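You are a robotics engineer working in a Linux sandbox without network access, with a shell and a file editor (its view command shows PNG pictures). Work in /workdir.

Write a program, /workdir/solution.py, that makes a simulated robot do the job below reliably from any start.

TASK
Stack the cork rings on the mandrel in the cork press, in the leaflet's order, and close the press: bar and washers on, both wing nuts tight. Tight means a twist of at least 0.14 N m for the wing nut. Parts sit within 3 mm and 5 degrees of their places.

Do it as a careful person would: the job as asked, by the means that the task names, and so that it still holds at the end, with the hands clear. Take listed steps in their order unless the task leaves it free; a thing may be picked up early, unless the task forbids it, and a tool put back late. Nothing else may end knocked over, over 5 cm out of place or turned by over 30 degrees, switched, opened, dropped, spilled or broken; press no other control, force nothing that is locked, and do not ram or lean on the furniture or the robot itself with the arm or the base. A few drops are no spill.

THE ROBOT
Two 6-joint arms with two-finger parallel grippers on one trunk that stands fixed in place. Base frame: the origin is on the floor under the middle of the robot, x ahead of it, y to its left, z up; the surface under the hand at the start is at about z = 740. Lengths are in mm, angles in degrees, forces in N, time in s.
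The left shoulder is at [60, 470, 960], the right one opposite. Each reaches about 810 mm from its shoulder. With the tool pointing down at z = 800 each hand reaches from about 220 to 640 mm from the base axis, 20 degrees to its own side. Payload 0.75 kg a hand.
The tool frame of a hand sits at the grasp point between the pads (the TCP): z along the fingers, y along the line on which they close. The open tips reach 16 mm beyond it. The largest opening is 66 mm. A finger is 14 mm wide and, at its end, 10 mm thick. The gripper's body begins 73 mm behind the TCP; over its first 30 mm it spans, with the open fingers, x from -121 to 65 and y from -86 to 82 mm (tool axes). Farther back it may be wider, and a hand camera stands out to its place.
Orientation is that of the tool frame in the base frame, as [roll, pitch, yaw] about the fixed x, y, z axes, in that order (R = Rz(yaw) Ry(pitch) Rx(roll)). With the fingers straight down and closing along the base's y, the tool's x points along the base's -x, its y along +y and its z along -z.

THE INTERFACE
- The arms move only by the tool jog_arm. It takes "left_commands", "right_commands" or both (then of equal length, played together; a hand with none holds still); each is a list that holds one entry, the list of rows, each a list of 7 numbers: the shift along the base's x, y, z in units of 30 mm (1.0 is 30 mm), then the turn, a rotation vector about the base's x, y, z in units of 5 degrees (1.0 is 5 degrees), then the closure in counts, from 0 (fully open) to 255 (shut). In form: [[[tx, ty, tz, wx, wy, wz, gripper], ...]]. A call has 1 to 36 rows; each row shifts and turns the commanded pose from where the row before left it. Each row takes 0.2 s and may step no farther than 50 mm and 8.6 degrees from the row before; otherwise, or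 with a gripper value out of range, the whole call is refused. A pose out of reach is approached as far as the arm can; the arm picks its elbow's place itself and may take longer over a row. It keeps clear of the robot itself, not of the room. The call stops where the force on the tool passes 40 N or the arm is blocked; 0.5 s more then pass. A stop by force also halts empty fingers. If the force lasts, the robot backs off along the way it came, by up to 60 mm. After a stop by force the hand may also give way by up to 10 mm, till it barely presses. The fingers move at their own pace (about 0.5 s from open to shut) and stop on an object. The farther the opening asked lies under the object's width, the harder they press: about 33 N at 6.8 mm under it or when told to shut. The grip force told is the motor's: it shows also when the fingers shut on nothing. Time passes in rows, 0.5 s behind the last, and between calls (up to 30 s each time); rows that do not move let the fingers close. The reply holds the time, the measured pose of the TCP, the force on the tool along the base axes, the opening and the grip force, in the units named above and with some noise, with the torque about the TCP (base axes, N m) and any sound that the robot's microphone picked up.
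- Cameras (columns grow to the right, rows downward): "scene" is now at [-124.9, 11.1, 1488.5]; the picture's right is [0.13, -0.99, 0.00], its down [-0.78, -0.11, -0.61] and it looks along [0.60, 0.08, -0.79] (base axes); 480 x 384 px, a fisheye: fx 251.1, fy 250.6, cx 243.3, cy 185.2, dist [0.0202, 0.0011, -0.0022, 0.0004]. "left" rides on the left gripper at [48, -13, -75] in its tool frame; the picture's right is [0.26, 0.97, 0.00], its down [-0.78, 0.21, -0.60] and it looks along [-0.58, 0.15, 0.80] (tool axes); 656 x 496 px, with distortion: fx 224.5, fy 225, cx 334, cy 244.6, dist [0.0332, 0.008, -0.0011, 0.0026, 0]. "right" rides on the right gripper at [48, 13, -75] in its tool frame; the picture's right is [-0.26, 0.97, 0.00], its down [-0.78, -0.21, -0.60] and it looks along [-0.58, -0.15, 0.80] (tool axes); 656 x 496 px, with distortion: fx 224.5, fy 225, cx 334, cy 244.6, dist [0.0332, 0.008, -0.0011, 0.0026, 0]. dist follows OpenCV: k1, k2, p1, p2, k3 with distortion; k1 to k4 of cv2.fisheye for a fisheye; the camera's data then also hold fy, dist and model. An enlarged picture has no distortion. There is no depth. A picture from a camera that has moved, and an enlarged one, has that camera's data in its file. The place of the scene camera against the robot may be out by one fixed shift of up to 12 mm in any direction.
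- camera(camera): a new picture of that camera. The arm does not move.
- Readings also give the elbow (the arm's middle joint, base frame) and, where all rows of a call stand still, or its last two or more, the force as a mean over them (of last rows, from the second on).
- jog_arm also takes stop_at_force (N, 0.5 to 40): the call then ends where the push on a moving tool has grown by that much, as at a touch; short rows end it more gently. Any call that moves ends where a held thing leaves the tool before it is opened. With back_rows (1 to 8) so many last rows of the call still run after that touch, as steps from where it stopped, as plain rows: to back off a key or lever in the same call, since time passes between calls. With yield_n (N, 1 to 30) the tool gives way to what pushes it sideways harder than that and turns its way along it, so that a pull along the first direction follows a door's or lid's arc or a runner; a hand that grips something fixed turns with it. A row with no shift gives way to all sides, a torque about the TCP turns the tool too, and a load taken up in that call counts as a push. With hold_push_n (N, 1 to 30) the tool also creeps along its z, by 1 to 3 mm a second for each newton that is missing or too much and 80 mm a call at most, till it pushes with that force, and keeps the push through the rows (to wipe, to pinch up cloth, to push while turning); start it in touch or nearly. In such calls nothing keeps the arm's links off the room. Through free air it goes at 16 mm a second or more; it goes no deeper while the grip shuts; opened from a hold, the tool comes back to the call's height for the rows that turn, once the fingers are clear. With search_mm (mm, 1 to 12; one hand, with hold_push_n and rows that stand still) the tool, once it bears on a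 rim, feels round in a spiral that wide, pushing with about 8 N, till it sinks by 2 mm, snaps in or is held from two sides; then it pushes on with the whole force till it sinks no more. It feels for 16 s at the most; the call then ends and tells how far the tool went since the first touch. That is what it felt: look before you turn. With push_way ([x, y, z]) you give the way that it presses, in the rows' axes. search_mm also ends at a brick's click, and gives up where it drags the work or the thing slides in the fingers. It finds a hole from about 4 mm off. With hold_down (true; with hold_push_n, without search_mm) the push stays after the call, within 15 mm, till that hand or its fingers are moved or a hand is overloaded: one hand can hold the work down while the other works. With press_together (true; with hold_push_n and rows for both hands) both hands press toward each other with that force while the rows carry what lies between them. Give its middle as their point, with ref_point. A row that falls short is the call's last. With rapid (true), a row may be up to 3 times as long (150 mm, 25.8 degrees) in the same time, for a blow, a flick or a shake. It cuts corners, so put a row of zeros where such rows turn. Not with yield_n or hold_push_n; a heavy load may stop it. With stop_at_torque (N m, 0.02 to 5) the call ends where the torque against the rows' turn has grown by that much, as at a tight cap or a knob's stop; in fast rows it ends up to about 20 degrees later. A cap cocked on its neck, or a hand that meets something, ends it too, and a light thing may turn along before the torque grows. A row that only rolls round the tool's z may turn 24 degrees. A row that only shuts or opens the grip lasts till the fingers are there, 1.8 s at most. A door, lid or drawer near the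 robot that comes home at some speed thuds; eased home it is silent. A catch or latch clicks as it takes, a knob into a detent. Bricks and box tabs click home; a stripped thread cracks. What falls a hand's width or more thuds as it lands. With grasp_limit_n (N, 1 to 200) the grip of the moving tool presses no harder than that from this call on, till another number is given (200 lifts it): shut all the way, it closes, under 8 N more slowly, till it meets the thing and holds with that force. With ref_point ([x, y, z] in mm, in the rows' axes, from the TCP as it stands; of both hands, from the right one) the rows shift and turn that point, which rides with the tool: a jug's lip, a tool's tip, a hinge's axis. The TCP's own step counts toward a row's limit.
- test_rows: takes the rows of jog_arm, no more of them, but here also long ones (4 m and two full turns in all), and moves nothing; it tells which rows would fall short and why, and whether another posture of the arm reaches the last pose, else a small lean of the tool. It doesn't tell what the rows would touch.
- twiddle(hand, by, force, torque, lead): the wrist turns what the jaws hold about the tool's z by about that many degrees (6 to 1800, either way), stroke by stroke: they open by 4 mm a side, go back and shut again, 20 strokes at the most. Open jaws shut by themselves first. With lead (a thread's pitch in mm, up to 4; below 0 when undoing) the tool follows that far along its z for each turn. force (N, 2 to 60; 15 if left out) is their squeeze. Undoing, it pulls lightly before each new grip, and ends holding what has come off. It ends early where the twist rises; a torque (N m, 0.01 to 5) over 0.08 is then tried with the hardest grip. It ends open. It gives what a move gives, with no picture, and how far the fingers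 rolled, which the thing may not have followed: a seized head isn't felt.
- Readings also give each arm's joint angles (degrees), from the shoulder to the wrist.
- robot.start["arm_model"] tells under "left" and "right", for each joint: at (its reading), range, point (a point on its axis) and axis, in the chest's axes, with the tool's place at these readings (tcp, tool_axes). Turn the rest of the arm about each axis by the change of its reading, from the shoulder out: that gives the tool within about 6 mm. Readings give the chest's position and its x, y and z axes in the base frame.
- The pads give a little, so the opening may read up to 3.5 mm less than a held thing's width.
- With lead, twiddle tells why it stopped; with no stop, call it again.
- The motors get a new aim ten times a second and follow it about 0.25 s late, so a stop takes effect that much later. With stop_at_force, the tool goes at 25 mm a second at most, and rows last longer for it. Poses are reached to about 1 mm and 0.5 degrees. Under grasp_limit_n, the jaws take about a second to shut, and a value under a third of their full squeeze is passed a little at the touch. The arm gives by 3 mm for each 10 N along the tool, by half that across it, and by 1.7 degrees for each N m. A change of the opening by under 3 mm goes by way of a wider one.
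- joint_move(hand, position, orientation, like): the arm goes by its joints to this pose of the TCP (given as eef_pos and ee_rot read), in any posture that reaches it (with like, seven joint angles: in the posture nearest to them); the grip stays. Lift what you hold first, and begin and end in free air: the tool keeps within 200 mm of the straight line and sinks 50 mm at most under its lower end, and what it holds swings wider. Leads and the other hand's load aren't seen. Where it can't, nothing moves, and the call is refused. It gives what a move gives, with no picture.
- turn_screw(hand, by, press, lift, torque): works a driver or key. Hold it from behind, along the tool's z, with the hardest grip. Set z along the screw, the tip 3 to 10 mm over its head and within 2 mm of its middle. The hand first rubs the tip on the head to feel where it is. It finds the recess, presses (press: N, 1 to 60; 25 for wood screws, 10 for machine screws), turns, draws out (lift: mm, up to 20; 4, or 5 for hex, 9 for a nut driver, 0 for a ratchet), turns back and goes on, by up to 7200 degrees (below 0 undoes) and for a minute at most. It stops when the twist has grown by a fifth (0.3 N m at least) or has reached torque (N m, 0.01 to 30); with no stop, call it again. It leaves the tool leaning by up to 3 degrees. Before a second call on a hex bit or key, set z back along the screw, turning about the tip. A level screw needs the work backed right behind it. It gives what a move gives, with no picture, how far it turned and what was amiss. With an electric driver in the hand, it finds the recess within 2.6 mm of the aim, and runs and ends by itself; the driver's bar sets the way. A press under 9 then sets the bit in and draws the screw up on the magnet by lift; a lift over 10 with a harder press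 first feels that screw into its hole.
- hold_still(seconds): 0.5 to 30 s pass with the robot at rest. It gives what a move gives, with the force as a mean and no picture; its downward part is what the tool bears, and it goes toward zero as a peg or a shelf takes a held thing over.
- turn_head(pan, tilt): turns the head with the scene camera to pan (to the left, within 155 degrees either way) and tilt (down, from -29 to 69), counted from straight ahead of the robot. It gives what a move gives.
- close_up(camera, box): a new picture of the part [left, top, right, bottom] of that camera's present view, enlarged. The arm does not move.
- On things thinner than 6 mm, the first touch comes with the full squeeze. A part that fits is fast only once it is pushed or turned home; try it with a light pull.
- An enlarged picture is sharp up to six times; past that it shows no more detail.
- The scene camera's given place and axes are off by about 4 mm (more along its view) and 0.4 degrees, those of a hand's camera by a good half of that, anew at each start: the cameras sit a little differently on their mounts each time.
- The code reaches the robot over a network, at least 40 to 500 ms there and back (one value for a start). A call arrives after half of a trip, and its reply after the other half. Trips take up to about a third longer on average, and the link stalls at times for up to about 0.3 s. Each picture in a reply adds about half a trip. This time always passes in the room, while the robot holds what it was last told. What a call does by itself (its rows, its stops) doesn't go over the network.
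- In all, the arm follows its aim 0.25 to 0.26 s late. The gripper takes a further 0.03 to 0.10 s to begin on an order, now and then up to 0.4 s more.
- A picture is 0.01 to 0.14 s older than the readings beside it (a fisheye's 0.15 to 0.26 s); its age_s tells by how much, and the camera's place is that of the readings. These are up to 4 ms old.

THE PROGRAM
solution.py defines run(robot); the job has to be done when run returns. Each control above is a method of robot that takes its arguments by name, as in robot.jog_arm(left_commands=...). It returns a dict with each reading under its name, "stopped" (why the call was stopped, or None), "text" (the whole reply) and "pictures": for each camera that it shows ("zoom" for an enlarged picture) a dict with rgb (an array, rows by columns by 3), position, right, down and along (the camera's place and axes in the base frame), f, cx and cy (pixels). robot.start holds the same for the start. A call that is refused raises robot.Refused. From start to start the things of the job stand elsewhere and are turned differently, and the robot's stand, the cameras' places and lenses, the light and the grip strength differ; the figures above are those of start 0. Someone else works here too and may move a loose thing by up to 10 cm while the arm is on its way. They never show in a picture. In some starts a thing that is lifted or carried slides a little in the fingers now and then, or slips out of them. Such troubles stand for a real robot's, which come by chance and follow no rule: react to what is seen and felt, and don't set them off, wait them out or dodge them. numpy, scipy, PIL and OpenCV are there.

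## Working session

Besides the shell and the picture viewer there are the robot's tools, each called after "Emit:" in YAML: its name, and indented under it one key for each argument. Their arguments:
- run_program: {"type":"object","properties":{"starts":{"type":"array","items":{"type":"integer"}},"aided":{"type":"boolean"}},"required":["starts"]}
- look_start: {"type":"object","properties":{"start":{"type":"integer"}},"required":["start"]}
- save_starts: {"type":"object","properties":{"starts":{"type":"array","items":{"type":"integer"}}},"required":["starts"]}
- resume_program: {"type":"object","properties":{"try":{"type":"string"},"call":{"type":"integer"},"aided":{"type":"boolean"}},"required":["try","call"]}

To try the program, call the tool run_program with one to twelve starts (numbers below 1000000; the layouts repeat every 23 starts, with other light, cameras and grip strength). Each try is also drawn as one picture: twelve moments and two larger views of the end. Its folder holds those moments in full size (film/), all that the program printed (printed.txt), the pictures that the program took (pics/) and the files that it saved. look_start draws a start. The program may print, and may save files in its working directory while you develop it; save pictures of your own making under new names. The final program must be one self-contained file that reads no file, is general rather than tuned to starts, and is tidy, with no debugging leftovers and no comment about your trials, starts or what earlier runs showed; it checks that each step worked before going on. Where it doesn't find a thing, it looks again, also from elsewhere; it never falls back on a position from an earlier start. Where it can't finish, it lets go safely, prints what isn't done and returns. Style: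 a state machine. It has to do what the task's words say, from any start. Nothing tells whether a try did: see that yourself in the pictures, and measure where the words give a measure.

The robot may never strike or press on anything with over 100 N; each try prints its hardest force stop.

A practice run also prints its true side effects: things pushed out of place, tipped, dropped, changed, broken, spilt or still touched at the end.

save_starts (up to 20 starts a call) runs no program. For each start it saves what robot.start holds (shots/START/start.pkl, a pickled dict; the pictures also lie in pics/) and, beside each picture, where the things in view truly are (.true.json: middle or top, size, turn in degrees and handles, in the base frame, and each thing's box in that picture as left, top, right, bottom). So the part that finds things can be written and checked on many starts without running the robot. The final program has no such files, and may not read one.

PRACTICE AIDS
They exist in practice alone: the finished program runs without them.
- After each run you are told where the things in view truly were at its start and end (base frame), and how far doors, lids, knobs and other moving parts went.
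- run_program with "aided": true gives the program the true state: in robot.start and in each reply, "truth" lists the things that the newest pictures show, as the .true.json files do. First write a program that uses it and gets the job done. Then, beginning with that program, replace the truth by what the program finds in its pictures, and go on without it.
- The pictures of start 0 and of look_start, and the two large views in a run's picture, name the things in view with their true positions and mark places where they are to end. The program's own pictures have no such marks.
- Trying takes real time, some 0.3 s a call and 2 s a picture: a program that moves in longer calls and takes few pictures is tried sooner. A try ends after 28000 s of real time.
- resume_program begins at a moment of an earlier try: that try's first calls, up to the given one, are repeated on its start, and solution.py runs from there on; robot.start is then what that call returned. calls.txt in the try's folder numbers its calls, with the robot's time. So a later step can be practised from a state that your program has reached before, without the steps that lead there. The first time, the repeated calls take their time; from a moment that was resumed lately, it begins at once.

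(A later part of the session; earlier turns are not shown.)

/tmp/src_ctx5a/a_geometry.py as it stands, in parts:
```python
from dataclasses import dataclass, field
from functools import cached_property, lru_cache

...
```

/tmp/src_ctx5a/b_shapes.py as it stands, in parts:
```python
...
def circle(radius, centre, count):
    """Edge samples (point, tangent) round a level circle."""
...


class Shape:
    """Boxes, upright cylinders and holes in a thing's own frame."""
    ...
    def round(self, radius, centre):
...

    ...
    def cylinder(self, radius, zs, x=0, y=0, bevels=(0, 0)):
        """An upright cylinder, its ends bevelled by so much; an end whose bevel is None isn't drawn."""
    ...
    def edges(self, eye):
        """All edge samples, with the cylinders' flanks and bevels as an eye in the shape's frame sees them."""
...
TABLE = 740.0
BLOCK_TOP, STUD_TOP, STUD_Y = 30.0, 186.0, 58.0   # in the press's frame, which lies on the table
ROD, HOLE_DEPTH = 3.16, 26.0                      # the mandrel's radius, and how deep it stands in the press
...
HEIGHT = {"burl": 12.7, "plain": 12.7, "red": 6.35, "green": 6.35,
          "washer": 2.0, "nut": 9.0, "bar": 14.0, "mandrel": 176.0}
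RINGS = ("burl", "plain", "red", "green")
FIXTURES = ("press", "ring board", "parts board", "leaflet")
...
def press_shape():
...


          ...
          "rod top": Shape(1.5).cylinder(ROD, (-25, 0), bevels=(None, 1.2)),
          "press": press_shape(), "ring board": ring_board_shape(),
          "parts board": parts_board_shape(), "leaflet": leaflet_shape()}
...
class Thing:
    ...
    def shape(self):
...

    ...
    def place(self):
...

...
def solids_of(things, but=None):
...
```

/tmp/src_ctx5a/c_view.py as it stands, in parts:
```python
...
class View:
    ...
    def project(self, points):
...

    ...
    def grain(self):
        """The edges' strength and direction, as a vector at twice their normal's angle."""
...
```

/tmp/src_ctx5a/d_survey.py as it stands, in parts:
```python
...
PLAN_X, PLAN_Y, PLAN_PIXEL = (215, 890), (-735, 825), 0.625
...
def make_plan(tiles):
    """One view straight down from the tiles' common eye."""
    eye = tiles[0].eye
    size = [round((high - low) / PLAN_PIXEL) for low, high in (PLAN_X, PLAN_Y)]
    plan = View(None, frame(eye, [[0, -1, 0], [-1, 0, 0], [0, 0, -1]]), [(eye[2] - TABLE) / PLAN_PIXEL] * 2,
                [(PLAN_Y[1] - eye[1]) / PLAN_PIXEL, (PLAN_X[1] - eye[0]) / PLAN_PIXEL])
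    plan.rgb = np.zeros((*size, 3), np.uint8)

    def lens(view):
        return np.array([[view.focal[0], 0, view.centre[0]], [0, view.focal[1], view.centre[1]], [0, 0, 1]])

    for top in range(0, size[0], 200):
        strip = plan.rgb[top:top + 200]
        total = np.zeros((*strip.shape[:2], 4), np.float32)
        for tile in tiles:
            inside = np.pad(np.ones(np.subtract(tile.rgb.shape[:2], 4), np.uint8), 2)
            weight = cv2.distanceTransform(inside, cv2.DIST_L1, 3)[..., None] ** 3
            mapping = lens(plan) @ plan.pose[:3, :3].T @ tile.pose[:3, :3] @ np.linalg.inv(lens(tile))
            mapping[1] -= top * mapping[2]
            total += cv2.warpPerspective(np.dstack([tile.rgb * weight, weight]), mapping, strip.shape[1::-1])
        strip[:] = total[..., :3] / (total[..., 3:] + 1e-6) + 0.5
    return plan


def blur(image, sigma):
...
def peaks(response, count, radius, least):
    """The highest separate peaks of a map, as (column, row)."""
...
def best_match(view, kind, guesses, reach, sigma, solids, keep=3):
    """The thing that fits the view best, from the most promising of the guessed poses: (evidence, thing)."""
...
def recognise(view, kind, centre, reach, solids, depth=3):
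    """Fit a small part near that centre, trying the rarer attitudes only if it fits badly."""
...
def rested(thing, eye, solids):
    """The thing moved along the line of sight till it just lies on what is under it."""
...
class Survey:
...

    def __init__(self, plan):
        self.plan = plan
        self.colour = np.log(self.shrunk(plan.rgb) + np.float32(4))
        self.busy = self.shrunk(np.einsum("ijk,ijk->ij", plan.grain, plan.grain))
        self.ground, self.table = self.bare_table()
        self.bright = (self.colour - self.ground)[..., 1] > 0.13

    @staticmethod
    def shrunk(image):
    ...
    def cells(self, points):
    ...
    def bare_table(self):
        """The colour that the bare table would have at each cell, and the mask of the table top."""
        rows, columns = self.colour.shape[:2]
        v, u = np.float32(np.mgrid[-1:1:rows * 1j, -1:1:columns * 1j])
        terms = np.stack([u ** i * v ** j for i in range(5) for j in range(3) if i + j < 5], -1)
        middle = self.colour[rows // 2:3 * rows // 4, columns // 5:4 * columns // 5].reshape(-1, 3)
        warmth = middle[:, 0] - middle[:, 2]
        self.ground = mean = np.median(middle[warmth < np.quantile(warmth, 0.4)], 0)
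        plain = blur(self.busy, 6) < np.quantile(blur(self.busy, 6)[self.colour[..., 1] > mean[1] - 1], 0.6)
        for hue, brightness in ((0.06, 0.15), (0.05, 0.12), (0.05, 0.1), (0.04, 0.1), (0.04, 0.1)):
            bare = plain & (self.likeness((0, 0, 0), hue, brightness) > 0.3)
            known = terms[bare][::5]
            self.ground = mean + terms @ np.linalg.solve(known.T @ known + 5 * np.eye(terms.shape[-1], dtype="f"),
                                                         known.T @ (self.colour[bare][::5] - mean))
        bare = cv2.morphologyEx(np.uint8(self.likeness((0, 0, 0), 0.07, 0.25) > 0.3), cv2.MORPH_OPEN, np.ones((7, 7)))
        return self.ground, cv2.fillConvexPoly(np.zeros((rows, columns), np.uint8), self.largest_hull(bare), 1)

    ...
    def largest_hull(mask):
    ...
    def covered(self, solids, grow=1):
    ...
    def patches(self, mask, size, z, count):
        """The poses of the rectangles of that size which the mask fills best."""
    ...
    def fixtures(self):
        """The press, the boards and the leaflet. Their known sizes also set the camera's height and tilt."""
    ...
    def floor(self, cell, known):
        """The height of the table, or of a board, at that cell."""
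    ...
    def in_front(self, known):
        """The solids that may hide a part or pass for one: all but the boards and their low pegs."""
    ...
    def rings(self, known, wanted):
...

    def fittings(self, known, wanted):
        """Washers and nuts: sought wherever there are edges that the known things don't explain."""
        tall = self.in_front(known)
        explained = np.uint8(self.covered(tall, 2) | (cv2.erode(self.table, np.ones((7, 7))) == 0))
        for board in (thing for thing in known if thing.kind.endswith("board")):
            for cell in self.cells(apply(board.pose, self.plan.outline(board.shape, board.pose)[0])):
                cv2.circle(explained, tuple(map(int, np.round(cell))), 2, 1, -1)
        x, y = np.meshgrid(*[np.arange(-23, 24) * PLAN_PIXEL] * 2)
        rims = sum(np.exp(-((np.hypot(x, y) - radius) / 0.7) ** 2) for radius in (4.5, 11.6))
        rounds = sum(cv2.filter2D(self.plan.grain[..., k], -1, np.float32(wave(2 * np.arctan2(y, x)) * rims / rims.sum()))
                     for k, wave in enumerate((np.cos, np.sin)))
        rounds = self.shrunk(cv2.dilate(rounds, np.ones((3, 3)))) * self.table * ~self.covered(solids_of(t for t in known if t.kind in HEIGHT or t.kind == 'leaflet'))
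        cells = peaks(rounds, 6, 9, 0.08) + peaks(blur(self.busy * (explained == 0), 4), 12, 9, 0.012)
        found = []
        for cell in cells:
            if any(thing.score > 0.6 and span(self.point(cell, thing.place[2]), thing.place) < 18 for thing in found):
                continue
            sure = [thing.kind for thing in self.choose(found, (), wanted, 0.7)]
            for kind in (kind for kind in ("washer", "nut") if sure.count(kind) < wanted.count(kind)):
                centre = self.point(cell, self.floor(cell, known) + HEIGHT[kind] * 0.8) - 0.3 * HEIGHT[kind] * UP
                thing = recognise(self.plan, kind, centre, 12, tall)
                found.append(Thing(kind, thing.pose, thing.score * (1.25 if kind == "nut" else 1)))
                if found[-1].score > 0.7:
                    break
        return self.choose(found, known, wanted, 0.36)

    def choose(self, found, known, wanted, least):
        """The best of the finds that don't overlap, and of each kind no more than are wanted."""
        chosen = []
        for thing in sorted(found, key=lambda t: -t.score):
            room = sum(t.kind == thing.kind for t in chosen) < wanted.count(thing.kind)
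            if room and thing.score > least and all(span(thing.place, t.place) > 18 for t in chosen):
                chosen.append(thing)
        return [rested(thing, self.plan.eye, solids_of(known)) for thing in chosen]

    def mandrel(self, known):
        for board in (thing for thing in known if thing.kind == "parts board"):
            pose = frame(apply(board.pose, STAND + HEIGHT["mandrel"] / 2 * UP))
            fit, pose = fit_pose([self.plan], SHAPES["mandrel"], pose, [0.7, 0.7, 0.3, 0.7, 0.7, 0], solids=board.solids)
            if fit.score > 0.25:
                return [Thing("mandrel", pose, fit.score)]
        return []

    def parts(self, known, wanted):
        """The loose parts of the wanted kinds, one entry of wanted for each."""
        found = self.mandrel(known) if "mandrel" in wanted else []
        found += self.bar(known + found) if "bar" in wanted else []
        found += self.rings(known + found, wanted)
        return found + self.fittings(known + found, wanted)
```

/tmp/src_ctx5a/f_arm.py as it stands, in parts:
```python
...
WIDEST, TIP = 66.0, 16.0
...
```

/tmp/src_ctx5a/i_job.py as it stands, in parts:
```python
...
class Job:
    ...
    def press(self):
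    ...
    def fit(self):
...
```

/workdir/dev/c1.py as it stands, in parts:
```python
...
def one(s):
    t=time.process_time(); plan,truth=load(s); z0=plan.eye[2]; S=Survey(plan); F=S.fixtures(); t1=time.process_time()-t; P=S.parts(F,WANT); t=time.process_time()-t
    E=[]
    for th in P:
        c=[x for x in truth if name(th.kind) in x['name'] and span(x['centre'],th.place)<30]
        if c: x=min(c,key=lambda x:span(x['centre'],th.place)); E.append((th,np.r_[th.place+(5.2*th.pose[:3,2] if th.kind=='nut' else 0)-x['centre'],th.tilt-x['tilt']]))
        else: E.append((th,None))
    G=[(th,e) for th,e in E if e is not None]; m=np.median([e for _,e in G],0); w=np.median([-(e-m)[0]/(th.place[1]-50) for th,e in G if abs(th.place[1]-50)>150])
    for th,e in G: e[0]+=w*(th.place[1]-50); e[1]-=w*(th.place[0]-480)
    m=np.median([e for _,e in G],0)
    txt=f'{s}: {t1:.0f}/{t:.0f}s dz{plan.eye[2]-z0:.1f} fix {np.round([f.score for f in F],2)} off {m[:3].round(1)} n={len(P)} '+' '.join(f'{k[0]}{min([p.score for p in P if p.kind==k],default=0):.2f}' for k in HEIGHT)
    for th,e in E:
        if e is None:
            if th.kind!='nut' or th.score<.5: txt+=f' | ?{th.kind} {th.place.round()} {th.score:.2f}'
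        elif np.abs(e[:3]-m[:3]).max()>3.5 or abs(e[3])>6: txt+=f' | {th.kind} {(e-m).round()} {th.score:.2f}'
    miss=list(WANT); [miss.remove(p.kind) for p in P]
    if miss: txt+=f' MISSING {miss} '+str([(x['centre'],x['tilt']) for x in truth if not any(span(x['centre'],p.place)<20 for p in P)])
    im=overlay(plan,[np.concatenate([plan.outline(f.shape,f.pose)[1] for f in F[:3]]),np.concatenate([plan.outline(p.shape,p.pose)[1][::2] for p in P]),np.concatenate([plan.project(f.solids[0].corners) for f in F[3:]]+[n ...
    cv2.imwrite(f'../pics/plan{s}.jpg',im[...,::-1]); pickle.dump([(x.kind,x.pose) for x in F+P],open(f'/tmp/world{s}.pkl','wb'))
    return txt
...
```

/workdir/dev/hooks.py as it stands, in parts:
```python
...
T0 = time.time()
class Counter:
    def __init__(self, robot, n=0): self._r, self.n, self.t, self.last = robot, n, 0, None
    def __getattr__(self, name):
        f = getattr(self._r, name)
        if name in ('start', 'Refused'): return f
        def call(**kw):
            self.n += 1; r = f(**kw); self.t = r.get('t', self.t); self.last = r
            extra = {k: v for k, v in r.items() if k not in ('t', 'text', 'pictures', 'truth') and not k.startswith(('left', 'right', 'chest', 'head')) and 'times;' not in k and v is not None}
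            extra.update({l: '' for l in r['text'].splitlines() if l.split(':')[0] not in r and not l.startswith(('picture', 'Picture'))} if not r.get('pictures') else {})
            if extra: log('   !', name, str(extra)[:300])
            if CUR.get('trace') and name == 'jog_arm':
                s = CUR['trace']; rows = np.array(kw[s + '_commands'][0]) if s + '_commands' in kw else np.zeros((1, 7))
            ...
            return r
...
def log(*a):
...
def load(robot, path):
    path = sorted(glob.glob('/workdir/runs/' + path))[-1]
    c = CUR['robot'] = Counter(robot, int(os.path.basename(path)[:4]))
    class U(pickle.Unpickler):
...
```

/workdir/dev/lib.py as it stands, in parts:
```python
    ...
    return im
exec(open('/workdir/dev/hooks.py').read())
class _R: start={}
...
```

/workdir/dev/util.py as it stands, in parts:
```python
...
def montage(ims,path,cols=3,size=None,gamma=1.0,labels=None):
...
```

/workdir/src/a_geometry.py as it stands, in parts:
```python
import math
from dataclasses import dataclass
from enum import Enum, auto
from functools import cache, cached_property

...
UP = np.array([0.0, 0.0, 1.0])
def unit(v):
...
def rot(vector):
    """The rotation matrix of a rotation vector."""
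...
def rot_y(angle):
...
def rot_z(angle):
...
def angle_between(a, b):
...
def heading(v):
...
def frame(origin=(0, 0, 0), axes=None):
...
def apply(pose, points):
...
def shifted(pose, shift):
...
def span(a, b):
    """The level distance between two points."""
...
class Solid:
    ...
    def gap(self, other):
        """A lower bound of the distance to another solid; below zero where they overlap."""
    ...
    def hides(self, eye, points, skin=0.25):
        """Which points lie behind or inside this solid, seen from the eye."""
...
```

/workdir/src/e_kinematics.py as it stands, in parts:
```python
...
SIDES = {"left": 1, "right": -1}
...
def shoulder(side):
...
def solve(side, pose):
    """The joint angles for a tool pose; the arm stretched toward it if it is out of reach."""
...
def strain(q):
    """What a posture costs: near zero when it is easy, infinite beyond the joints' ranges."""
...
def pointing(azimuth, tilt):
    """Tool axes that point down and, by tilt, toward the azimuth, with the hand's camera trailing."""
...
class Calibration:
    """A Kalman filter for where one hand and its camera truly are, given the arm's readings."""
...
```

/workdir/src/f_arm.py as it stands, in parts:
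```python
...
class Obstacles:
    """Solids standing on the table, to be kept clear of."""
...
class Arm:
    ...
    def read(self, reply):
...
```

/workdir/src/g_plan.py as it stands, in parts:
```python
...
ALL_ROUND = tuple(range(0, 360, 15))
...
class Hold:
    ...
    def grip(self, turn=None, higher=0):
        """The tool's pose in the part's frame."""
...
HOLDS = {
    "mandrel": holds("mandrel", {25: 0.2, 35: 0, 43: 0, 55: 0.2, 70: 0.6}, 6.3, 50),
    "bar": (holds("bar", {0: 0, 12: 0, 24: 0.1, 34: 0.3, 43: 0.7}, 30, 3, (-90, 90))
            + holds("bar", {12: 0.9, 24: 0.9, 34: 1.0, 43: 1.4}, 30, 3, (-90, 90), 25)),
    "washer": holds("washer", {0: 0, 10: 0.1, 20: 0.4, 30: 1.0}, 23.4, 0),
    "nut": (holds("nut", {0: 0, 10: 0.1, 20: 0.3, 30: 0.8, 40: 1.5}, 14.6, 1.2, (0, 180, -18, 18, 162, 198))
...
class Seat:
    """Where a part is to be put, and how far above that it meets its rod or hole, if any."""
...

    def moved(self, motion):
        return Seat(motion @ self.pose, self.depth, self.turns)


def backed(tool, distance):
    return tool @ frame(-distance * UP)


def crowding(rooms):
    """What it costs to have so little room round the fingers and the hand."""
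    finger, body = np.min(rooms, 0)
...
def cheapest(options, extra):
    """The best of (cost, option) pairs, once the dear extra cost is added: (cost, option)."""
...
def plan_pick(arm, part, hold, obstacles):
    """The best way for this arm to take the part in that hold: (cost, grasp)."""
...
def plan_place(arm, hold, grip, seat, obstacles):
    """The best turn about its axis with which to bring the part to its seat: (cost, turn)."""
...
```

```bash
cd /workdir; python3 - <<'EOF'
import re
p='src/d_survey.py'; s=open(p).read()
s=s.replace('''    def __init__(self, plan):
        self.plan = plan
        self.colour = np.log(self.shrunk(plan.rgb) + np.float32(4))
        self.busy = self.shrunk(np.einsum("ijk,ijk->ij", plan.grain, plan.grain))
        self.ground, self.table = self.bare_table()
        self.bright = (self.colour - self.ground)[..., 1] > 0.13
''','''    def __init__(self, plan, outline=None, known=()):
        """With the table's outline and some known things, a plan of a small part of it will do."""
        self.plan, self.doubts = plan, []
        self.colour = np.log(self.shrunk(plan.rgb) + np.float32(4))
        self.busy = self.shrunk(np.einsum("ijk,ijk->ij", plan.grain, plan.grain))
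        if outline is None:
            self.ground, corners = self.bare_table()
            outline = self.point(corners, TABLE)
        self.outline = outline
        self.table = cv2.fillConvexPoly(np.zeros(self.busy.shape, np.uint8), np.int32(self.cells(outline).round()), 1)
        if known:
            self.table &= cv2.erode(np.uint8(self.shrunk(plan.rgb).any(2)), np.ones((5, 5)))
            bare = self.colour[self.table & ~self.covered(solids_of(known), 3) > 0]
            self.ground = np.median(bare, 0) if len(bare) else np.zeros(3)
        self.bright = (self.colour - self.ground)[..., 1] > 0.13
''')
s=s.replace('''"""The colour that the bare table would have at each cell, and the mask of the table top."""''','''"""The colour that the bare table would have at each cell, and the cells at its corners."""''')
s=s.replace('''        return self.ground, cv2.fillConvexPoly(np.zeros((rows, columns), np.uint8), self.largest_hull(bare), 1)''','''        return self.ground, self.largest_hull(bare)''')
s=s.replace('''            total += cv2.warpPerspective(np.dstack([tile.rgb * weight, weight]), mapping, strip.shape[1::-1])''','''            total += cv2.warpPerspective(np.dstack([tile.rgb * weight, weight]), mapping, strip.shape[1::-1])''')
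s=s.replace('''            inside = np.pad(np.ones(np.subtract(tile.rgb.shape[:2], 4), np.uint8), 2)
''','''            inside = np.pad(np.ones(np.subtract(tile.rgb.shape[:2], 4), np.uint8), 2)
            for solid in tile.blinds:
                cv2.fillConvexPoly(inside, cv2.convexHull(np.int32(tile.project(solid.corners))), 0)
''')
a=s.index('    def fittings(self'); b=s.index('    def choose(self')
s=s[:a]+'''    def unexplained(self, known):
        """The strength of the edges on the table that the known things don't account for."""
        explained = np.uint8(self.covered(self.in_front(known), 2) | (cv2.erode(self.table, np.ones((7, 7))) == 0))
        for board in (thing for thing in known if thing.kind.endswith("board")):
            for cell in self.cells(apply(board.pose, self.plan.outline(board.shape, board.pose)[0])):
                cv2.circle(explained, tuple(map(int, np.round(cell))), 2, 1, -1)
        return self.busy * (explained == 0)

    def fittings(self, known, wanted):
        """Washers and nuts: sought wherever there are round edges, or any that aren't explained."""
        x, y = np.meshgrid(*[np.arange(-23, 24) * PLAN_PIXEL] * 2)
        rims = sum(np.exp(-((np.hypot(x, y) - radius) / 0.7) ** 2) for radius in (4.5, 11.6))
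        kernels = [np.float32(wave(2 * np.arctan2(y, x)) * rims / rims.sum()) for wave in (np.cos, np.sin)]
        rounds = sum(cv2.filter2D(self.plan.grain[..., k], -1, kernel) for k, kernel in enumerate(kernels))
        rounds = self.shrunk(cv2.dilate(rounds, np.ones((3, 3)))) * self.table
        rounds[self.covered(solids_of(t for t in known if t.kind not in FIXTURES[:3]))] = 0
        found = []
        for cell in peaks(rounds, 6, 9, 0.08) + peaks(blur(self.unexplained(known), 4), 12, 9, 0.012):
            if any(thing.score > 0.6 and span(self.point(cell, thing.place[2]), thing.place) < 18 for thing in found):
                continue
            sure = [thing.kind for thing in self.choose(found, (), wanted, 0.7)]
            for kind in (kind for kind in ("washer", "nut") if sure.count(kind) < wanted.count(kind)):
                centre = self.point(cell, self.floor(cell, known) + HEIGHT[kind] * 0.8) - 0.3 * HEIGHT[kind] * UP
                thing = recognise(self.plan, kind, centre, 12, self.in_front(known))
                found.append(Thing(kind, thing.pose, thing.score * (1.25 if kind == "nut" else 1)))
                if found[-1].score > 0.7:
                    break
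        self.doubts += [thing.place for thing in sorted(found, key=lambda t: -t.score) if 0.3 < thing.score <= 0.5]
        return self.choose(found, known, wanted, 0.5)

'''+s[b:]
s=s.replace('''                return [Thing("mandrel", pose, fit.score)]
        return []
''','''                return [Thing("mandrel", pose, fit.score)]
        return []

    def fallen_mandrel(self, known):
        guesses = [patch @ frame(axes=rot([90, 0, 0])) @ frame(axes=rot_y(yaw))
                   for patch in self.patches(self.unexplained(known) > 0.05, (9, 176), TABLE + ROD, 4) for yaw in (-1.5, 1.5)]
        if not guesses:
            return []
        rod = best_match(self.plan, "mandrel", guesses, 12, [5, 5, 3, 3, 3, 3], self.in_front(known))[1]
        return [rested(rod, self.plan.eye, solids_of(known))] if rod.score > 0.45 else []
''')
s=s.replace('''        found += self.rings(known + found, wanted)
        return found + self.fittings(known + found, wanted)''','''        found += self.rings(known + found, wanted)
        if "mandrel" in wanted and all(thing.kind != "mandrel" for thing in found):
            found += self.fallen_mandrel(known + found)
        return found + self.fittings(known + found, wanted)''')
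open(p,'w').write(s)

p='src/b_shapes.py'; s=open(p).read()
s=s.replace('''          "press": press_shape()''','''          "stud top": Shape(1.0).cylinder(3.9, (-8, 0), bevels=(None, 0.9)),
          "press": press_shape()''')
open(p,'w').write(s)

p='src/g_plan.py'; s=open(p).read()
s=s.lstrip('\n')
s=s.replace('''    def moved(self, motion):
        return Seat(motion @ self.pose, self.depth, self.turns)
''','''    def moved(self, motion):
        return Seat(motion @ self.pose, self.depth, self.turns)


@dataclass(frozen=True, eq=False)
class Move:
    """Taking a part to its seat in the press or, failing that, to a handier spot on the table."""
    grasp: Grasp
    seat: Seat
''')
s+='''

def laid(kind, grip):
    """The grip as it counts for laying a part down: if the hand is too low, the part leans and then drops flat."""
    tilt = angle_between(grip[:3, 2], -UP)
    if tilt < 45:
        return grip
    lean = frame(axes=rot((tilt - 42) * unit(np.cross(grip[:3, 2], -UP))))
    lowest = min(solid.low[2] for solid in Thing(kind, lean).solids)
    return shifted(lean @ grip, -(lowest + HEIGHT[kind] / 2) * UP)


def variants(part):
    """The frames in which a part may be taken: a round one with its y level, a lying one from either end."""
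    poses = [part.pose] + [part.pose @ frame(axes=rot_y(180))] * (part.tilt > 60 and part.kind != "nut")
    if part.kind == "bar":
        poses = [max((part.pose @ frame(axes=rot_y(turn)) for turn in (0, 180)), key=lambda pose: pose[2, 2])]
    elif part.kind != "nut":
        poses = [pose @ frame(axes=rot_z(heading(pose[2, :2]))) for pose in poses]
    return [Thing(part.kind, pose, part.score) for pose in poses]


def plan_look(arm, point, distance, obstacles):
    """The best tool pose from which to see a point that far ahead of the fingers: (cost, pose)."""
    poses = [backed(frame(point, pointing(azimuth, tilt)), distance) for azimuth in ALL_ROUND[::2] for tilt in (0, 15, 30, 45)]

    def extra(pose):
        eye = (pose @ arm.calibration.mount)[:3, 3]
        hidden = np.mean(np.any([solid.hides(eye, point + circle(12, 4 * UP, 6)[:, 0]) for solid in obstacles.solids], 0))
        return crowding([np.subtract(obstacles.room(arm.side, pose, WIDEST, 40), 12)]) + 6 * hidden

    return cheapest([(strain(solve(arm.side, pose)) + 1 + pose[2, 2], pose) for pose in poses], extra)


ORDER = ("mandrel", "burl", "burl", "red", "plain", "plain", "plain", "green", "plain", "plain", "plain",
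         "red", "burl", "bar", "washer", "washer", "nut", "nut")
ROD_TOP = BLOCK_TOP - HOLE_DEPTH + HEIGHT["mandrel"]


class Bench:
    """What is known of the table and of the things on it, and the moves that this allows."""

    def __init__(self, outline, fixtures, loose):
        self.outline, self.fixtures, self.loose, self.placed = outline, fixtures, loose, []
        self.press = fixtures[0]
        self.failures = Counter()   # of each (side, hold), for the part whose turn it is

    @property
    def things(self):
        return self.fixtures + self.placed + self.loose

    @property
    def kind(self):
        return ORDER[len(self.placed)]

    @property
    def missing(self):
        return list((Counter(ORDER) - Counter(thing.kind for thing in self.placed + self.loose)).elements())

    def forget(self, part):
        self.loose = [thing for thing in self.loose if span(thing.place, part.place) > 0]

    def obstacles(self, but=None):
        return Obstacles(solids_of(thing for thing in self.things if not but or span(thing.place, but.place) > 0))

    def grid(self, step, border):
        """Points on the table, at least border mm from its edges."""
        outline = np.float32(self.outline[:, :2])
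        return [np.array([x, y, TABLE]) for x in range(260, 720, step) for y in range(-600, 601, step)
                if cv2.pointPolygonTest(outline, (x, y), True) > border]

    def seats(self):
        """Where the next part may go."""
        kind = self.kind
        level = BLOCK_TOP + sum(HEIGHT[thing.kind] for thing in self.placed if thing.kind in (*RINGS, "bar"))
        level += {"mandrel": -HOLE_DEPTH, "nut": HEIGHT["washer"]}.get(kind, 0)
        mouth = BLOCK_TOP if kind == "mandrel" else ROD_TOP if kind in RINGS else STUD_TOP
        seats = [Seat(self.press.pose @ frame([0, y, level + HEIGHT[kind] / 2]), mouth - level,
                      (0, 180) if kind == "bar" else Seat.turns)
                 for y in ((-STUD_Y, STUD_Y) if kind in ("washer", "nut") else (0,))]
        return [seat for seat in seats if not any(thing.kind == kind and abs(thing.place[2] - seat.pose[2, 3]) < 6.2
                                                  and span(thing.place, seat.pose[:3, 3]) < 9 for thing in self.placed)]

    def spots(self, kind, arm, but=None):
        """Free spots on the table for a part, from the handiest for this arm on."""
        obstacles, home, spots = self.obstacles(but), shoulder(arm.side), []
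        for point in self.grid(30, 55):
            for yaw in range(0, 180, 45) if kind in ("bar", "nut") else (0,):
                pose = frame(point + HEIGHT[kind] / 2 * UP, rot_z(yaw))
                room = min(obstacles.gap(solid, 60, floor=False) for solid in Thing(kind, shifted(pose, UP / 2)).solids)
                if room > 18:
                    spots.append((((span(point, home) - 430) / 150) ** 2 + abs(point[1]) / 300 + (60 - room) / 25,
                                  Seat(pose, 0, (0, 180) if kind in ("bar", "nut") else Seat.turns)))
        return [seat for _, seat in sorted(spots, key=lambda pair: pair[0])]

    def price(self, arm, hold):
        return hold.price + 1.5 * self.failures[arm.side, hold]

    def servings(self, arms):
        """What it costs each arm to bring the next part to each seat in each hold: (cost, (arm, hold, seat))."""
        obstacles = self.obstacles()
        options = [(self.price(arm, hold) + plan_place(arm, hold, hold.grip(), seat, obstacles)[0], (arm, hold, seat))
                   for arm in arms for hold in HOLDS[self.kind] for seat in self.seats()]
        return [option for option in options if option[0] < np.inf]

    def direct_move(self, parts, servings, but=None):
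        """The cheapest way to bring one of the parts straight to the press: (cost, move)."""
        moves = {}

        def extra(option):
            part, (arm, hold, seat) = option
            cost, grasp = plan_pick(arm, part, hold, self.obstacles(but or part))
            moves[option] = Move(grasp, seat)
            return cost

        cost, option = cheapest([(cost, (part, serving)) for cost, serving in servings for part in parts], extra)
        return cost, moves.get(option)

    def relay_move(self, arms, part, servings):
        """The cheapest way to bring the part to a spot from which it can go to the press: (cost, move)."""
        obstacles = self.obstacles(part)
        picks = [(cost + self.price(arm, hold), grasp) for arm in arms for hold in HOLDS[part.kind]
                 for cost, grasp in [plan_pick(arm, part, hold, obstacles)] if grasp]
        best = (np.inf, None)
        for server in {arm for _, (arm, _, _) in servings if picks}:
            for rank, spot in enumerate(self.spots(part.kind, server, part)[:90]):
                if rank > 8 and best[1]:
                    break
                cost, grasp = cheapest(picks, lambda grasp: plan_place(grasp.arm, grasp.hold, laid(part.kind, grasp.grip),
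                                                                       spot, obstacles)[0])
                if cost < best[0]:
                    cost += self.direct_move([Thing(part.kind, spot.pose)], servings, part)[0]
                    best = min(best, (cost, Move(grasp, spot)), key=lambda pair: pair[0])
        return best

    def next_move(self, arms, busy):
        """The best move for the part whose turn it is, or None; the busy arm is preferred."""
        parts = [variant for part in self.loose if part.kind == self.kind for variant in variants(part)]
        servings = [(cost + 0.3 * (serving[0] is not busy), serving) for cost, serving in self.servings(arms)]
        cost, move = self.direct_move(parts, servings)
        for part in parts:
            if servings and cost > min(price for price, _ in servings) + 2:
                more, relay = self.relay_move(arms, part, servings)
                cost, move = min((cost, move), (more + 1, relay), key=lambda pair: pair[0])
        log('move', self.kind, cost, move and (move.grasp.arm.side, move.grasp.hold.tilt, move.grasp.part.place, round(move.grasp.part.tilt), 'to', move.seat.pose[:3, 3]))
        return move


'''
open(p,'w').write(s)
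p='src/a_geometry.py'; s=open(p).read()
s=s.replace('import math\n','import math\nfrom collections import Counter\n').replace('from functools import cache, cached_property','from functools import cached_property')
open(p,'w').write(s)
p='dev/hooks.py'; s=open(p).read()
s=s.replace('class Counter:','class Tap:').replace("= Counter(robot","= Tap(robot")
open(p,'w').write(s)
EOF
mv src/i_job.py /tmp/i_job_old.py
cat > dev/h5.py <<'EOF'
from lib import *
from multiprocessing import Pool
import lib
LAST={}
lib.log=lambda *a:LAST.update(c=a[2])
class FakeArm(Arm):
    def __init__(s,side):
        s.side=side; s.calibration=Calibration(side,np.eye(4)); s.load=None; s.opening=40; s.q=solve(side,frame([230, 440 * SIDES[side], 1090], pointing(0, 0)))
def mkb(s):
    W=[Thing(*x) for x in pickle.load(open(f'/tmp/world{s}.pkl','rb'))]
    return Bench(pickle.load(open(f'/tmp/outline{s}.pkl','rb')),[t for t in W if t.kind in FIXTURES],[t for t in W if t.kind not in FIXTURES])
def one(s):
    b=mkb(s); arms=[FakeArm(k) for k in SIDES]; out=f'{s} {b.press.place[:2].round()} '; t=time.process_time(); busy=None; n=0
    while len(b.placed)<18 and n<30:
        n+=1; m=b.next_move(arms,busy); c=LAST['c']
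        if m is None:
            parts=[p for p in b.loose if p.kind==b.kind]
            out+=f' {b.kind[:2]}:'+('NOPART' if not parts else 'NOPICK' if b.servings(arms) else 'NOSEAT'); seat=b.seats()[0]; parts and b.forget(parts[0])
        else:
            g,seat=m.grasp,m.seat; busy=g.arm; b.forget(g.part); out+=f' {b.kind[:2]}:{busy.side[0]}{g.hold.tilt:.0f}'+('a' if g.hold.aside else '')+(f'({c:.1f})' if c>2.5 else '')
            if not seat.depth: out+='>RELAY'; b.loose.append(Thing(b.kind,seat.pose)); continue
        b.placed.append(Thing(b.kind,seat.pose))
    return out+f' {time.process_time()-t:.0f}s'
if __name__=='__main__':
    with Pool(2) as p:
        for t in p.imap(one,[int(a) for a in sys.argv[1:]] or range(23)): print(t,flush=True)
EOF
sed -i "s|; pickle.dump(\[(x.kind,x.pose) for x in F+P\],open(f'/tmp/world{s}.pkl','wb'))|; pickle.dump([(x.kind,x.pose) for x in F+P],open(f'/tmp/world{s}.pkl','wb')); pickle.dump(S.outline,open(f'/tmp/outline{s}.pkl','wb'))|; s|if miss: txt+=f' MISSING {miss} '|if miss: txt+=f' MISSING {miss} doubts {np.round(S.doubts[:3]).tolist()} '|" dev/c1.py
cd dev; export OMP_NUM_THREADS=1 OPENBLAS_NUM_THREADS=1; time python3 c1.py $(seq 0 22) | cut -c1-420
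```

```text
0: 6/33s dz-10.7 fix [0.8  0.72 0.69 1.  ] off [-1.9  1.   0.2] n=17 b0.69 p0.47 r0.61 g0.75 w0.54 n0.63 b0.87 m0.73 MISSING ['washer'] doubts [[401.0, 200.0, 754.0], [525.0, 272.0, 753.0], [690.0, 121.0, 753.0]] [([475.0, -148.0, 756.0], 37)]
1: 5/16s dz0.1 fix [0.77 0.68 0.82 1.  ] off [ 2.8 -4.6  0.2] n=18 b0.67 p0.66 r0.71 g0.68 w0.52 n0.71 b0.81 m0.79
2: 7/32s dz-10.3 fix [0.76 0.59 0.77 1.  ] off [1.3 4.3 0.4] n=18 b0.60 p0.63 r0.61 g0.61 w0.63 n0.68 b0.85 m0.78
3: 7/17s dz-4.2 fix [0.78 0.73 0.81 1.  ] off [-6.3  0.2  0.2] n=18 b0.78 p0.63 r0.62 g0.72 w0.78 n0.72 b0.77 m0.79 | bar [-3. -0.  2.  6.] 0.77
4: 7/24s dz-6.9 fix [0.72 0.69 0.77 1.  ] off [ 2.5 -4.4  0.3] n=18 b0.70 p0.63 r0.73 g0.71 w0.72 n0.66 b0.82 m0.77
5: 6/32s dz1.6 fix [0.74 0.72 0.73 1.  ] off [2.  1.2 0.4] n=17 b0.72 p0.68 r0.68 g0.73 w0.72 n0.58 b0.87 m0.77 MISSING ['washer'] doubts [[430.0, -156.0, 744.0], [473.0, 300.0, 755.0], [475.0, 305.0, 750.0]] [([511.0, -296.0, 746.0], 26)]
6: 7/25s dz-2.2 fix [0.8  0.73 0.72 1.  ] off [9.8 1.  0. ] n=17 b0.72 p0.60 r0.62 g0.73 w0.67 n0.75 b0.81 m0.78 | ?washer [ 529. -532.  741.] 0.67 MISSING ['washer'] doubts [[295.0, -416.0, 734.0], [498.0, 111.0, 757.0], [429.0, 171.0, 756.0]] [([275.0, -408.0, 749.0], 0)]
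7: 7/27s dz2.2 fix [0.81 0.73 0.84 1.  ] off [ 5.  -5.2 -0. ] n=17 b0.67 p0.71 r0.60 g0.69 w0.76 n0.83 b0.83 m0.68 MISSING ['nut'] doubts [[294.0, 152.0, 757.0], [615.0, 189.0, 753.0], [339.0, 348.0, 755.0]] []
8: 6/35s dz-5.3 fix [0.81 0.63 0.71 1.  ] off [-1.8  1.   0.3] n=17 b0.64 p0.56 r0.69 g0.72 w0.65 n0.60 b0.63 m0.72 MISSING ['washer'] doubts [[407.0, -291.0, 755.0], [504.0, 291.0, 755.0], [735.0, 230.0, 742.0]] [([479.0, 123.0, 741.0], 0)]
9: 6/30s dz0.2 fix [0.76 0.71 0.76 1.  ] off [6.9 5.9 0.3] n=17 b0.76 p0.66 r0.73 g0.73 w0.78 n0.67 b0.90 m0.80 | ?burl [648. 450. 746.] 0.76 | plain [-4. -1.  4. -0.] 0.66 MISSING ['washer'] doubts [[738.0, 118.0, 753.0], [742.0, 203.0, 753.0], [491.0, 329.0, 753.0]] [([589.0, -394.0, 741.0], 0)]
10: 7/25s dz-3.5 fix [0.77 0.73 0.75 1.  ] off [-1.8  0.   0.2] n=18 b0.75 p0.65 r0.76 g0.69 w0.67 n0.66 b0.86 m0.84 | ?washer [ 519. -434.  741.] 0.67
11: 7/33s dz-4.7 fix [0.76 0.56 0.68 1.  ] off [-2.3 -0.5  0.4] n=18 b0.65 p0.66 r0.61 g0.67 w0.59 n0.60 b0.80 m0.66 | ?washer [602. 182. 741.] 0.59
12: 7/17s dz-2.4 fix [0.85 0.72 0.62 1.  ] off [2.3 5.  0. ] n=18 b0.77 p0.58 r0.76 g0.77 w0.75 n0.82 b0.85 m0.84
13: 7/26s dz-1.4 fix [0.8  0.77 0.72 1.  ] off [5.  0.2 0.1] n=18 b0.75 p0.66 r0.70 g0.72 w0.60 n0.63 b0.83 m0.84 | ?green [ 572. -186.  743.] 0.72
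14: 6/29s dz0.3 fix [0.76 0.7  0.69 1.  ] off [-1.2 -1.5  0.2] n=18 b0.70 p0.64 r0.60 g0.65 w0.56 n0.64 b0.75 m0.68
15: 6/20s dz-1.6 fix [0.8  0.76 0.74 1.  ] off [-2.7  0.6  0.2] n=17 b0.76 p0.74 r0.76 g0.76 w0.67 n0.78 b0.89 m0.82 MISSING ['washer'] doubts [[411.0, 333.0, 753.0], [604.0, 101.0, 748.0], [345.0, 157.0, 752.0]] []
16: 6/31s dz0.9 fix [0.79 0.69 0.7  1.  ] off [ 5.2 -4.3  0.3] n=18 b0.58 p0.60 r0.62 g0.70 w0.51 n0.66 b0.72 m0.74 | bar [ 13.  -3. -17.  -2.] 0.72 | ?plain [ 586. -112.  747.] 0.71 | ?red [583. 293. 743.] 0.62
17: 6/15s dz-2.3 fix [0.75 0.69 0.73 1.  ] off [3.3 7.1 0.2] n=18 b0.65 p0.62 r0.66 g0.70 w0.75 n0.79 b0.94 m0.80
18: 6/24s dz-0.9 fix [0.75 0.73 0.79 1.  ] off [-0.1  3.8  0.3] n=18 b0.68 p0.68 r0.70 g0.75 w0.64 n0.61 b0.91 m0.76 | ?washer [ 615. -352.  741.] 0.68
19: 6/26s dz3.4 fix [0.74 0.64 0.71 1.  ] off [ 4.9 -0.   0.3] n=18 b0.67 p0.48 r0.70 g0.64 w0.70 n0.59 b0.76 m0.64
20: 7/33s dz-11.2 fix [0.76 0.65 0.69 1.  ] off [-4.  -1.2  0.4] n=18 b0.64 p0.65 r0.70 g0.69 w0.70 n0.59 b0.88 m0.77 | bar [-3.  1.  5. -0.] 0.88
21: 7/34s dz-4.5 fix [0.75 0.66 0.71 1.  ] off [0.8 0.9 0.3] n=17 b0.68 p0.61 r0.73 g0.67 w0.51 n0.66 b0.84 m0.75 | ?green [574. 397. 743.] 0.67 MISSING ['washer'] doubts [[478.0, -436.0, 740.0], [699.0, -84.0, 748.0], [464.0, 283.0, 753.0]] [([474.0, -435.0, 741.0], 0)]
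22: 7/21s dz-7.9 fix [0.73 0.68 0.8  1.  ] off [ 4.7 -1.1  0.3] n=18 b0.69 p0.60 r0.67 g0.73 w0.70 n0.69 b0.74 m0.78 | ?red [638. 408. 743.] 0.67
real	5m34.708s
user	10m9.155s
sys	0m3.822s
```

```bash
cd /workdir/dev; export OMP_NUM_THREADS=1 OPENBLAS_NUM_THREADS=1; time timeout 560 python3 h5.py 2>&1 | cut -c1-330
```

```text
0 [473.  20.]  ma:r43 bu:l43 bu:l34 re:l43 pl:l34 pl:l34 pl:l34 gr:l25 pl:l25 pl:l25 pl:r34 re:NOPICK bu:l25 ba:l34 wa:r20 wa:NOPART nu:NOPICK nu:NOPICK 36s
1 [427.  15.]  ma:r43 bu:r43 bu:l25 re:l25 pl:l25 pl:l25 pl:l25 gr:l25 pl:l25 pl:l25 pl:l25 re:l15 bu:l25 ba:r24 wa:r10 wa:r30(3.1) nu:r20 nu:r30(2.5) 57s
2 [476.  24.]  ma:r43 bu:l43 bu:l43 re:l25 pl:l34 pl:l34 pl:l34 gr:l34 pl:l34 pl:l25 pl:l43 re:l34 bu:l25 ba:r43 wa:r20 wa:l30(3.3) nu:l20 nu:r20 42s
3 [418. -30.]  ma:r43 bu:l43(2.5) bu:l43 re:l43 pl:r25 pl:r25 pl:l25 gr:l34 pl:l25 pl:l25 pl:l25 re:NOPICK bu:l25 ba:r12 wa:r10 wa:r30 nu:r0 nu:r10(3.5)>RELAY nu:l20 60s
4 [527. -35.]  ma:r43 bu:l43(3.8) bu:l43(3.2) re:r34(2.5) pl:r34 pl:l43(3.0) pl:l43(2.6) gr:l43(3.4) pl:l43(3.1) pl:l43(3.2) pl:NOPICK re:l43 bu:l43 ba:r0(4.5)>RELAY ba:r43 wa:r20 wa:NOPICK nu:r20 nu:NOPICK 68s
5 [477. -79.]  ma:r43 bu:r43 bu:l34(4.1)>RELAY bu:r25 re:l15(3.1)>RELAY re:r25 pl:r25 pl:r25 pl:l0(2.9)>RELAY pl:r25 gr:r15 pl:l15(2.7)>RELAY pl:r15 pl:l25(2.8)>RELAY pl:r15 pl:NOPICK re:l43 bu:l43(2.6) ba:NOPICK wa:r10 wa:NOPART nu:r10 nu:NOPICK 134s
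6 [ 436. -129.]  ma:r43 bu:r15 bu:r43(3.0) re:r25 pl:r15 pl:r25 pl:r43 gr:r15 pl:l15>RELAY pl:r15 pl:l43(2.7) pl:l43(2.8) re:r34 bu:l15>RELAY bu:r15 ba:r12 wa:r10 wa:NOPART nu:r0 nu:NOPICK 106s
7 [380. -35.]  ma:r43 bu:l43 bu:l43 re:l25 pl:l25 pl:r15 pl:l25 gr:l25 pl:l25 pl:l25 pl:l25 re:r34 bu:r34 ba:r12 wa:l10 wa:r0(4.0) nu:r40(4.6) nu:NOPART 75s
8 [423.  71.]  ma:r43 bu:l15 bu:l15 re:l25 pl:l15 pl:l15 pl:l15 gr:l15 pl:l0 pl:l15 pl:l25 re:l15 bu:l58(2.8) ba:r34a(3.1) wa:r20 wa:NOPART nu:r20 nu:r10(3.7)>RELAY nu:l10 78s
9 [482.  26.]  ma:r43 bu:l43 bu:l43 re:l34 pl:l34 pl:l34 pl:l34 gr:l34 pl:l25 pl:l25 pl:NOPICK re:l34 bu:l25 ba:r34a(3.5) wa:r20 wa:NOPART nu:r20 nu:r40(5.1) 43s
10 [423. -30.]  ma:r43 bu:r43 bu:l43 re:r25 pl:r25 pl:l25 pl:l25 gr:l25 pl:l25 pl:l25 pl:l25 re:l34 bu:l25 ba:r24 wa:r10 wa:r20 nu:r10 nu:r20 44s
11 [473. 219.]  ma:r25(4.0)>RELAY ma:l43 bu:l15 bu:l15 re:NOPICK pl:l15 pl:l25 pl:l15 gr:l15 pl:l43 pl:l25(4.6) pl:NOPICK re:NOPICK bu:l0 ba:NOPICK wa:l0 wa:l10 nu:r20(3.3)>RELAY nu:l0 nu:r20(3.7)>RELAY nu:l10 104s
12 [477.  25.]  ma:r43 bu:r43 bu:l34 re:l34 pl:l34 pl:l34 pl:l34 gr:l25 pl:l25 pl:l25 pl:NOPICK re:l25 bu:l25 ba:r34a(2.7) wa:r20 wa:r0(3.5)>RELAY wa:l10 nu:r20 nu:NOPICK 41s
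real	9m20.020s
user	0m0.710s
sys	0m0.107s
```

```bash
cd /workdir/dev; cat > h6.py <<'EOF'
from h5 import *
def one(s):
    b=mkb(s); arms=[FakeArm(k) for k in SIDES]; out=[]
    for p in b.loose:
        keep=[t for t in b.loose if t is p or ORDER.index(t.kind)>ORDER.index(p.kind)]
        obs=Obstacles(solids_of(b.fixtures+keep,p))
        r=[(plan_pick(a,v,h,obs)[0]+h.price,a.side,h.tilt) for a in arms for v in variants(p) for h in HOLDS[p.kind]]
        c=min(r)
        if c[0]>3:
            free=min((plan_pick(a,v,h,Obstacles([]))[0]+h.price,a.side,h.tilt) for a in arms for v in variants(p) for h in HOLDS[p.kind])
            near=sorted((min(x.gap(y) for x in p.solids for y in t.solids if y.high[2]>p.place[2]-0.5*HEIGHT[p.kind]+1.5),t.kind) for t in b.things if t is not p and t.solids and max(y.high[2] for y in t.solids)>p.place[2]-0.5*HEIGHT[p.kind]+1.5)[:2]
            out.append(f'{s} press {b.press.place[:2].round()} {p.kind} {p.place.round()} tilt {p.tilt:.0f} best {c[0]:.1f} {c[1][0]}{c[2]} free {free[0]:.1f} {free[1][0]}{free[2]} near {[(round(g),k) for g,k in near]} dist {[round(span(p.place,shoulder(a.side))) for a in arms]}')
    return out
if __name__=='__main__':
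    with Pool(2) as p:
        for t in p.imap(one,[int(a) for a in sys.argv[1:]] or range(23)):
            for l in t: print(l,flush=True)
EOF
export OMP_NUM_THREADS=1 OPENBLAS_NUM_THREADS=1; time timeout 560 python3 h6.py 2>&1 | cut -c1-330
```

```text
0 press [473.  20.] red [619.  24. 743.] tilt 1 best inf l0 free inf l0 near [(33, 'nut'), (77, 'leaflet')] dist [715, 746]
0 press [473.  20.] nut [574. -19. 744.] tilt 3 best inf l0 free 3.5 r40 near [(33, 'red'), (42, 'plain')] dist [709, 684]
3 press [418. -30.] red [466.  42. 746.] tilt 12 best inf l0 free 0.4 l25 near [(2, 'press'), (49, 'plain')] dist [590, 653]
4 press [527. -35.] plain [623.  44. 747.] tilt 2 best inf l0 free 2.1 l43 near [(42, 'press'), (48, 'leaflet')] dist [706, 762]
4 press [527. -35.] washer [ 541. -156.  741.] tilt 1 best inf l0 free 0.6 r10 near [(4, 'press'), (45, 'parts board')] dist [790, 574]
4 press [527. -35.] nut [ 654. -282.  745.] tilt 4 best inf l0 free 3.2 r30 near [(0, 'parts board'), (66, 'leaflet')] dist [958, 623]
5 press [477. -79.] bar [ 374. -214.  748.] tilt 1 best inf l0 free 0.2 r0 near [(3, 'parts board'), (5, 'press')] dist [753, 405]
5 press [477. -79.] plain [569. -16. 746.] tilt 1 best inf l0 free 1.2 r34 near [(39, 'press'), (90, 'ring board')] dist [704, 682]
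5 press [477. -79.] nut [ 428. -155.  744.] tilt 1 best inf l0 free 0.3 r0 near [(4, 'press'), (19, 'bar')] dist [725, 484]
6 press [ 436. -129.] nut [ 491. -266.  746.] tilt 108 best inf l0 free inf l0 near [(-6, 'bar'), (6, 'parts board')] dist [853, 477]
9 press [482.  26.] plain [582.  13. 746.] tilt 1 best inf l0 free 1.5 l34 near [(46, 'press'), (53, 'red')] dist [694, 711]
11 press [473. 219.] bar [596. -46. 754.] tilt 3 best inf l0 free inf l0 near [(18, 'parts board'), (74, 'leaflet')] dist [745, 684]
11 press [473. 219.] plain [338. 712. 747.] tilt 2 best inf l0 free inf l0 near [(72, 'plain'), (73, 'red')] dist [368, 1214]
11 press [473. 219.] red [411. 637. 743.] tilt 2 best inf l0 free inf l0 near [(19, 'ring board'), (36, 'red')] dist [389, 1161]
11 press [473. 219.] red [471. 668. 743.] tilt 2 best inf l0 free inf l0 near [(36, 'red'), (53, 'ring board')] dist [456, 1210]
12 press [477.  25.] plain [583.  41. 746.] tilt 1 best inf l0 free 1.1 l34 near [(52, 'press'), (65, 'burl')] dist [677, 731]
12 press [477.  25.] nut [414. -68. 751.] tilt 125 best inf l0 free inf l0 near [(25, 'press'), (56, 'burl')] dist [644, 536]
16 press [431. -35.] bar [ 404. -206.  740.] tilt 9 best inf l0 free 2.1 r12 near [(-17, 'parts board'), (37, 'press')] dist [758, 433]
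16 press [431. -35.] nut [ 504. -182.  748.] tilt 118 best inf l0 free inf l0 near [(10, 'parts board'), (44, 'bar')] dist [789, 529]
16 press [431. -35.] washer [505. -17. 741.] tilt 2 best inf l0 free 1.2 r20 near [(24, 'press'), (39, 'plain')] dist [660, 635]
19 press [480. -80.] plain [617. -33. 747.] tilt 2 best inf l0 free 2.1 r43 near [(32, 'plain'), (48, 'washer')] dist [750, 708]
19 press [480. -80.] washer [551. -69. 741.] tilt 0 best inf l0 free 1.3 r20 near [(21, 'press'), (48, 'plain')] dist [729, 634]
20 press [472. -81.] burl [576. -70. 746.] tilt 1 best inf l0 free 0.9 r25 near [(42, 'plain'), (50, 'press')] dist [747, 652]
21 press [476. -79.] plain [584. -59. 746.] tilt 2 best 4.6 r34 free 1.0 r34 near [(54, 'press'), (75, 'plain')] dist [744, 666]
22 press [529. -31.] bar [ 682. -301.  747.] tilt 1 best inf l0 free 2.2 r34 near [(13, 'parts board'), (40, 'mandrel')] dist [991, 644]
22 press [529. -31.] burl [610. -76. 746.] tilt 1 best inf l0 free 1.1 r34 near [(27, 'press'), (105, 'parts board')] dist [775, 676]
22 press [529. -31.] nut [ 513. -168.  745.] tilt 2 best 3.1 r30 free 0.5 r10 near [(21, 'parts board'), (25, 'press')] dist [782, 544]
real	2m49.504s
user	5m2.276s
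sys	0m0.393s
```

```bash
cd /workdir/dev; python3 - <<'EOF'
import pickle,glob
f=sorted(glob.glob('/workdir/shots/*/start.pkl'))[0]; d=pickle.load(open(f,'rb'))
m=d['arm_model']['left']
print(m if not isinstance(m,dict) else {k:(v if k!='joints' else [(j['at'],j['range']) for j in v]) for k,v in m.items()})
EOF
python3 - <<'EOF'
import sys; sys.path.insert(0,'/workdir/dev')
from util import *
L=[0,3,4,5,6,11,12,16,22]
montage([cv2.imread(f'/workdir/pics/plan{s}.jpg')[...,::-1] for s in L[:6]],'/workdir/pics/a.jpg',2,(960,414),labels=L[:6])
EOF
```

```text
Traceback (most recent call last):
  File "<stdin>", line 3, in <module>
KeyError: 'arm_model'
```

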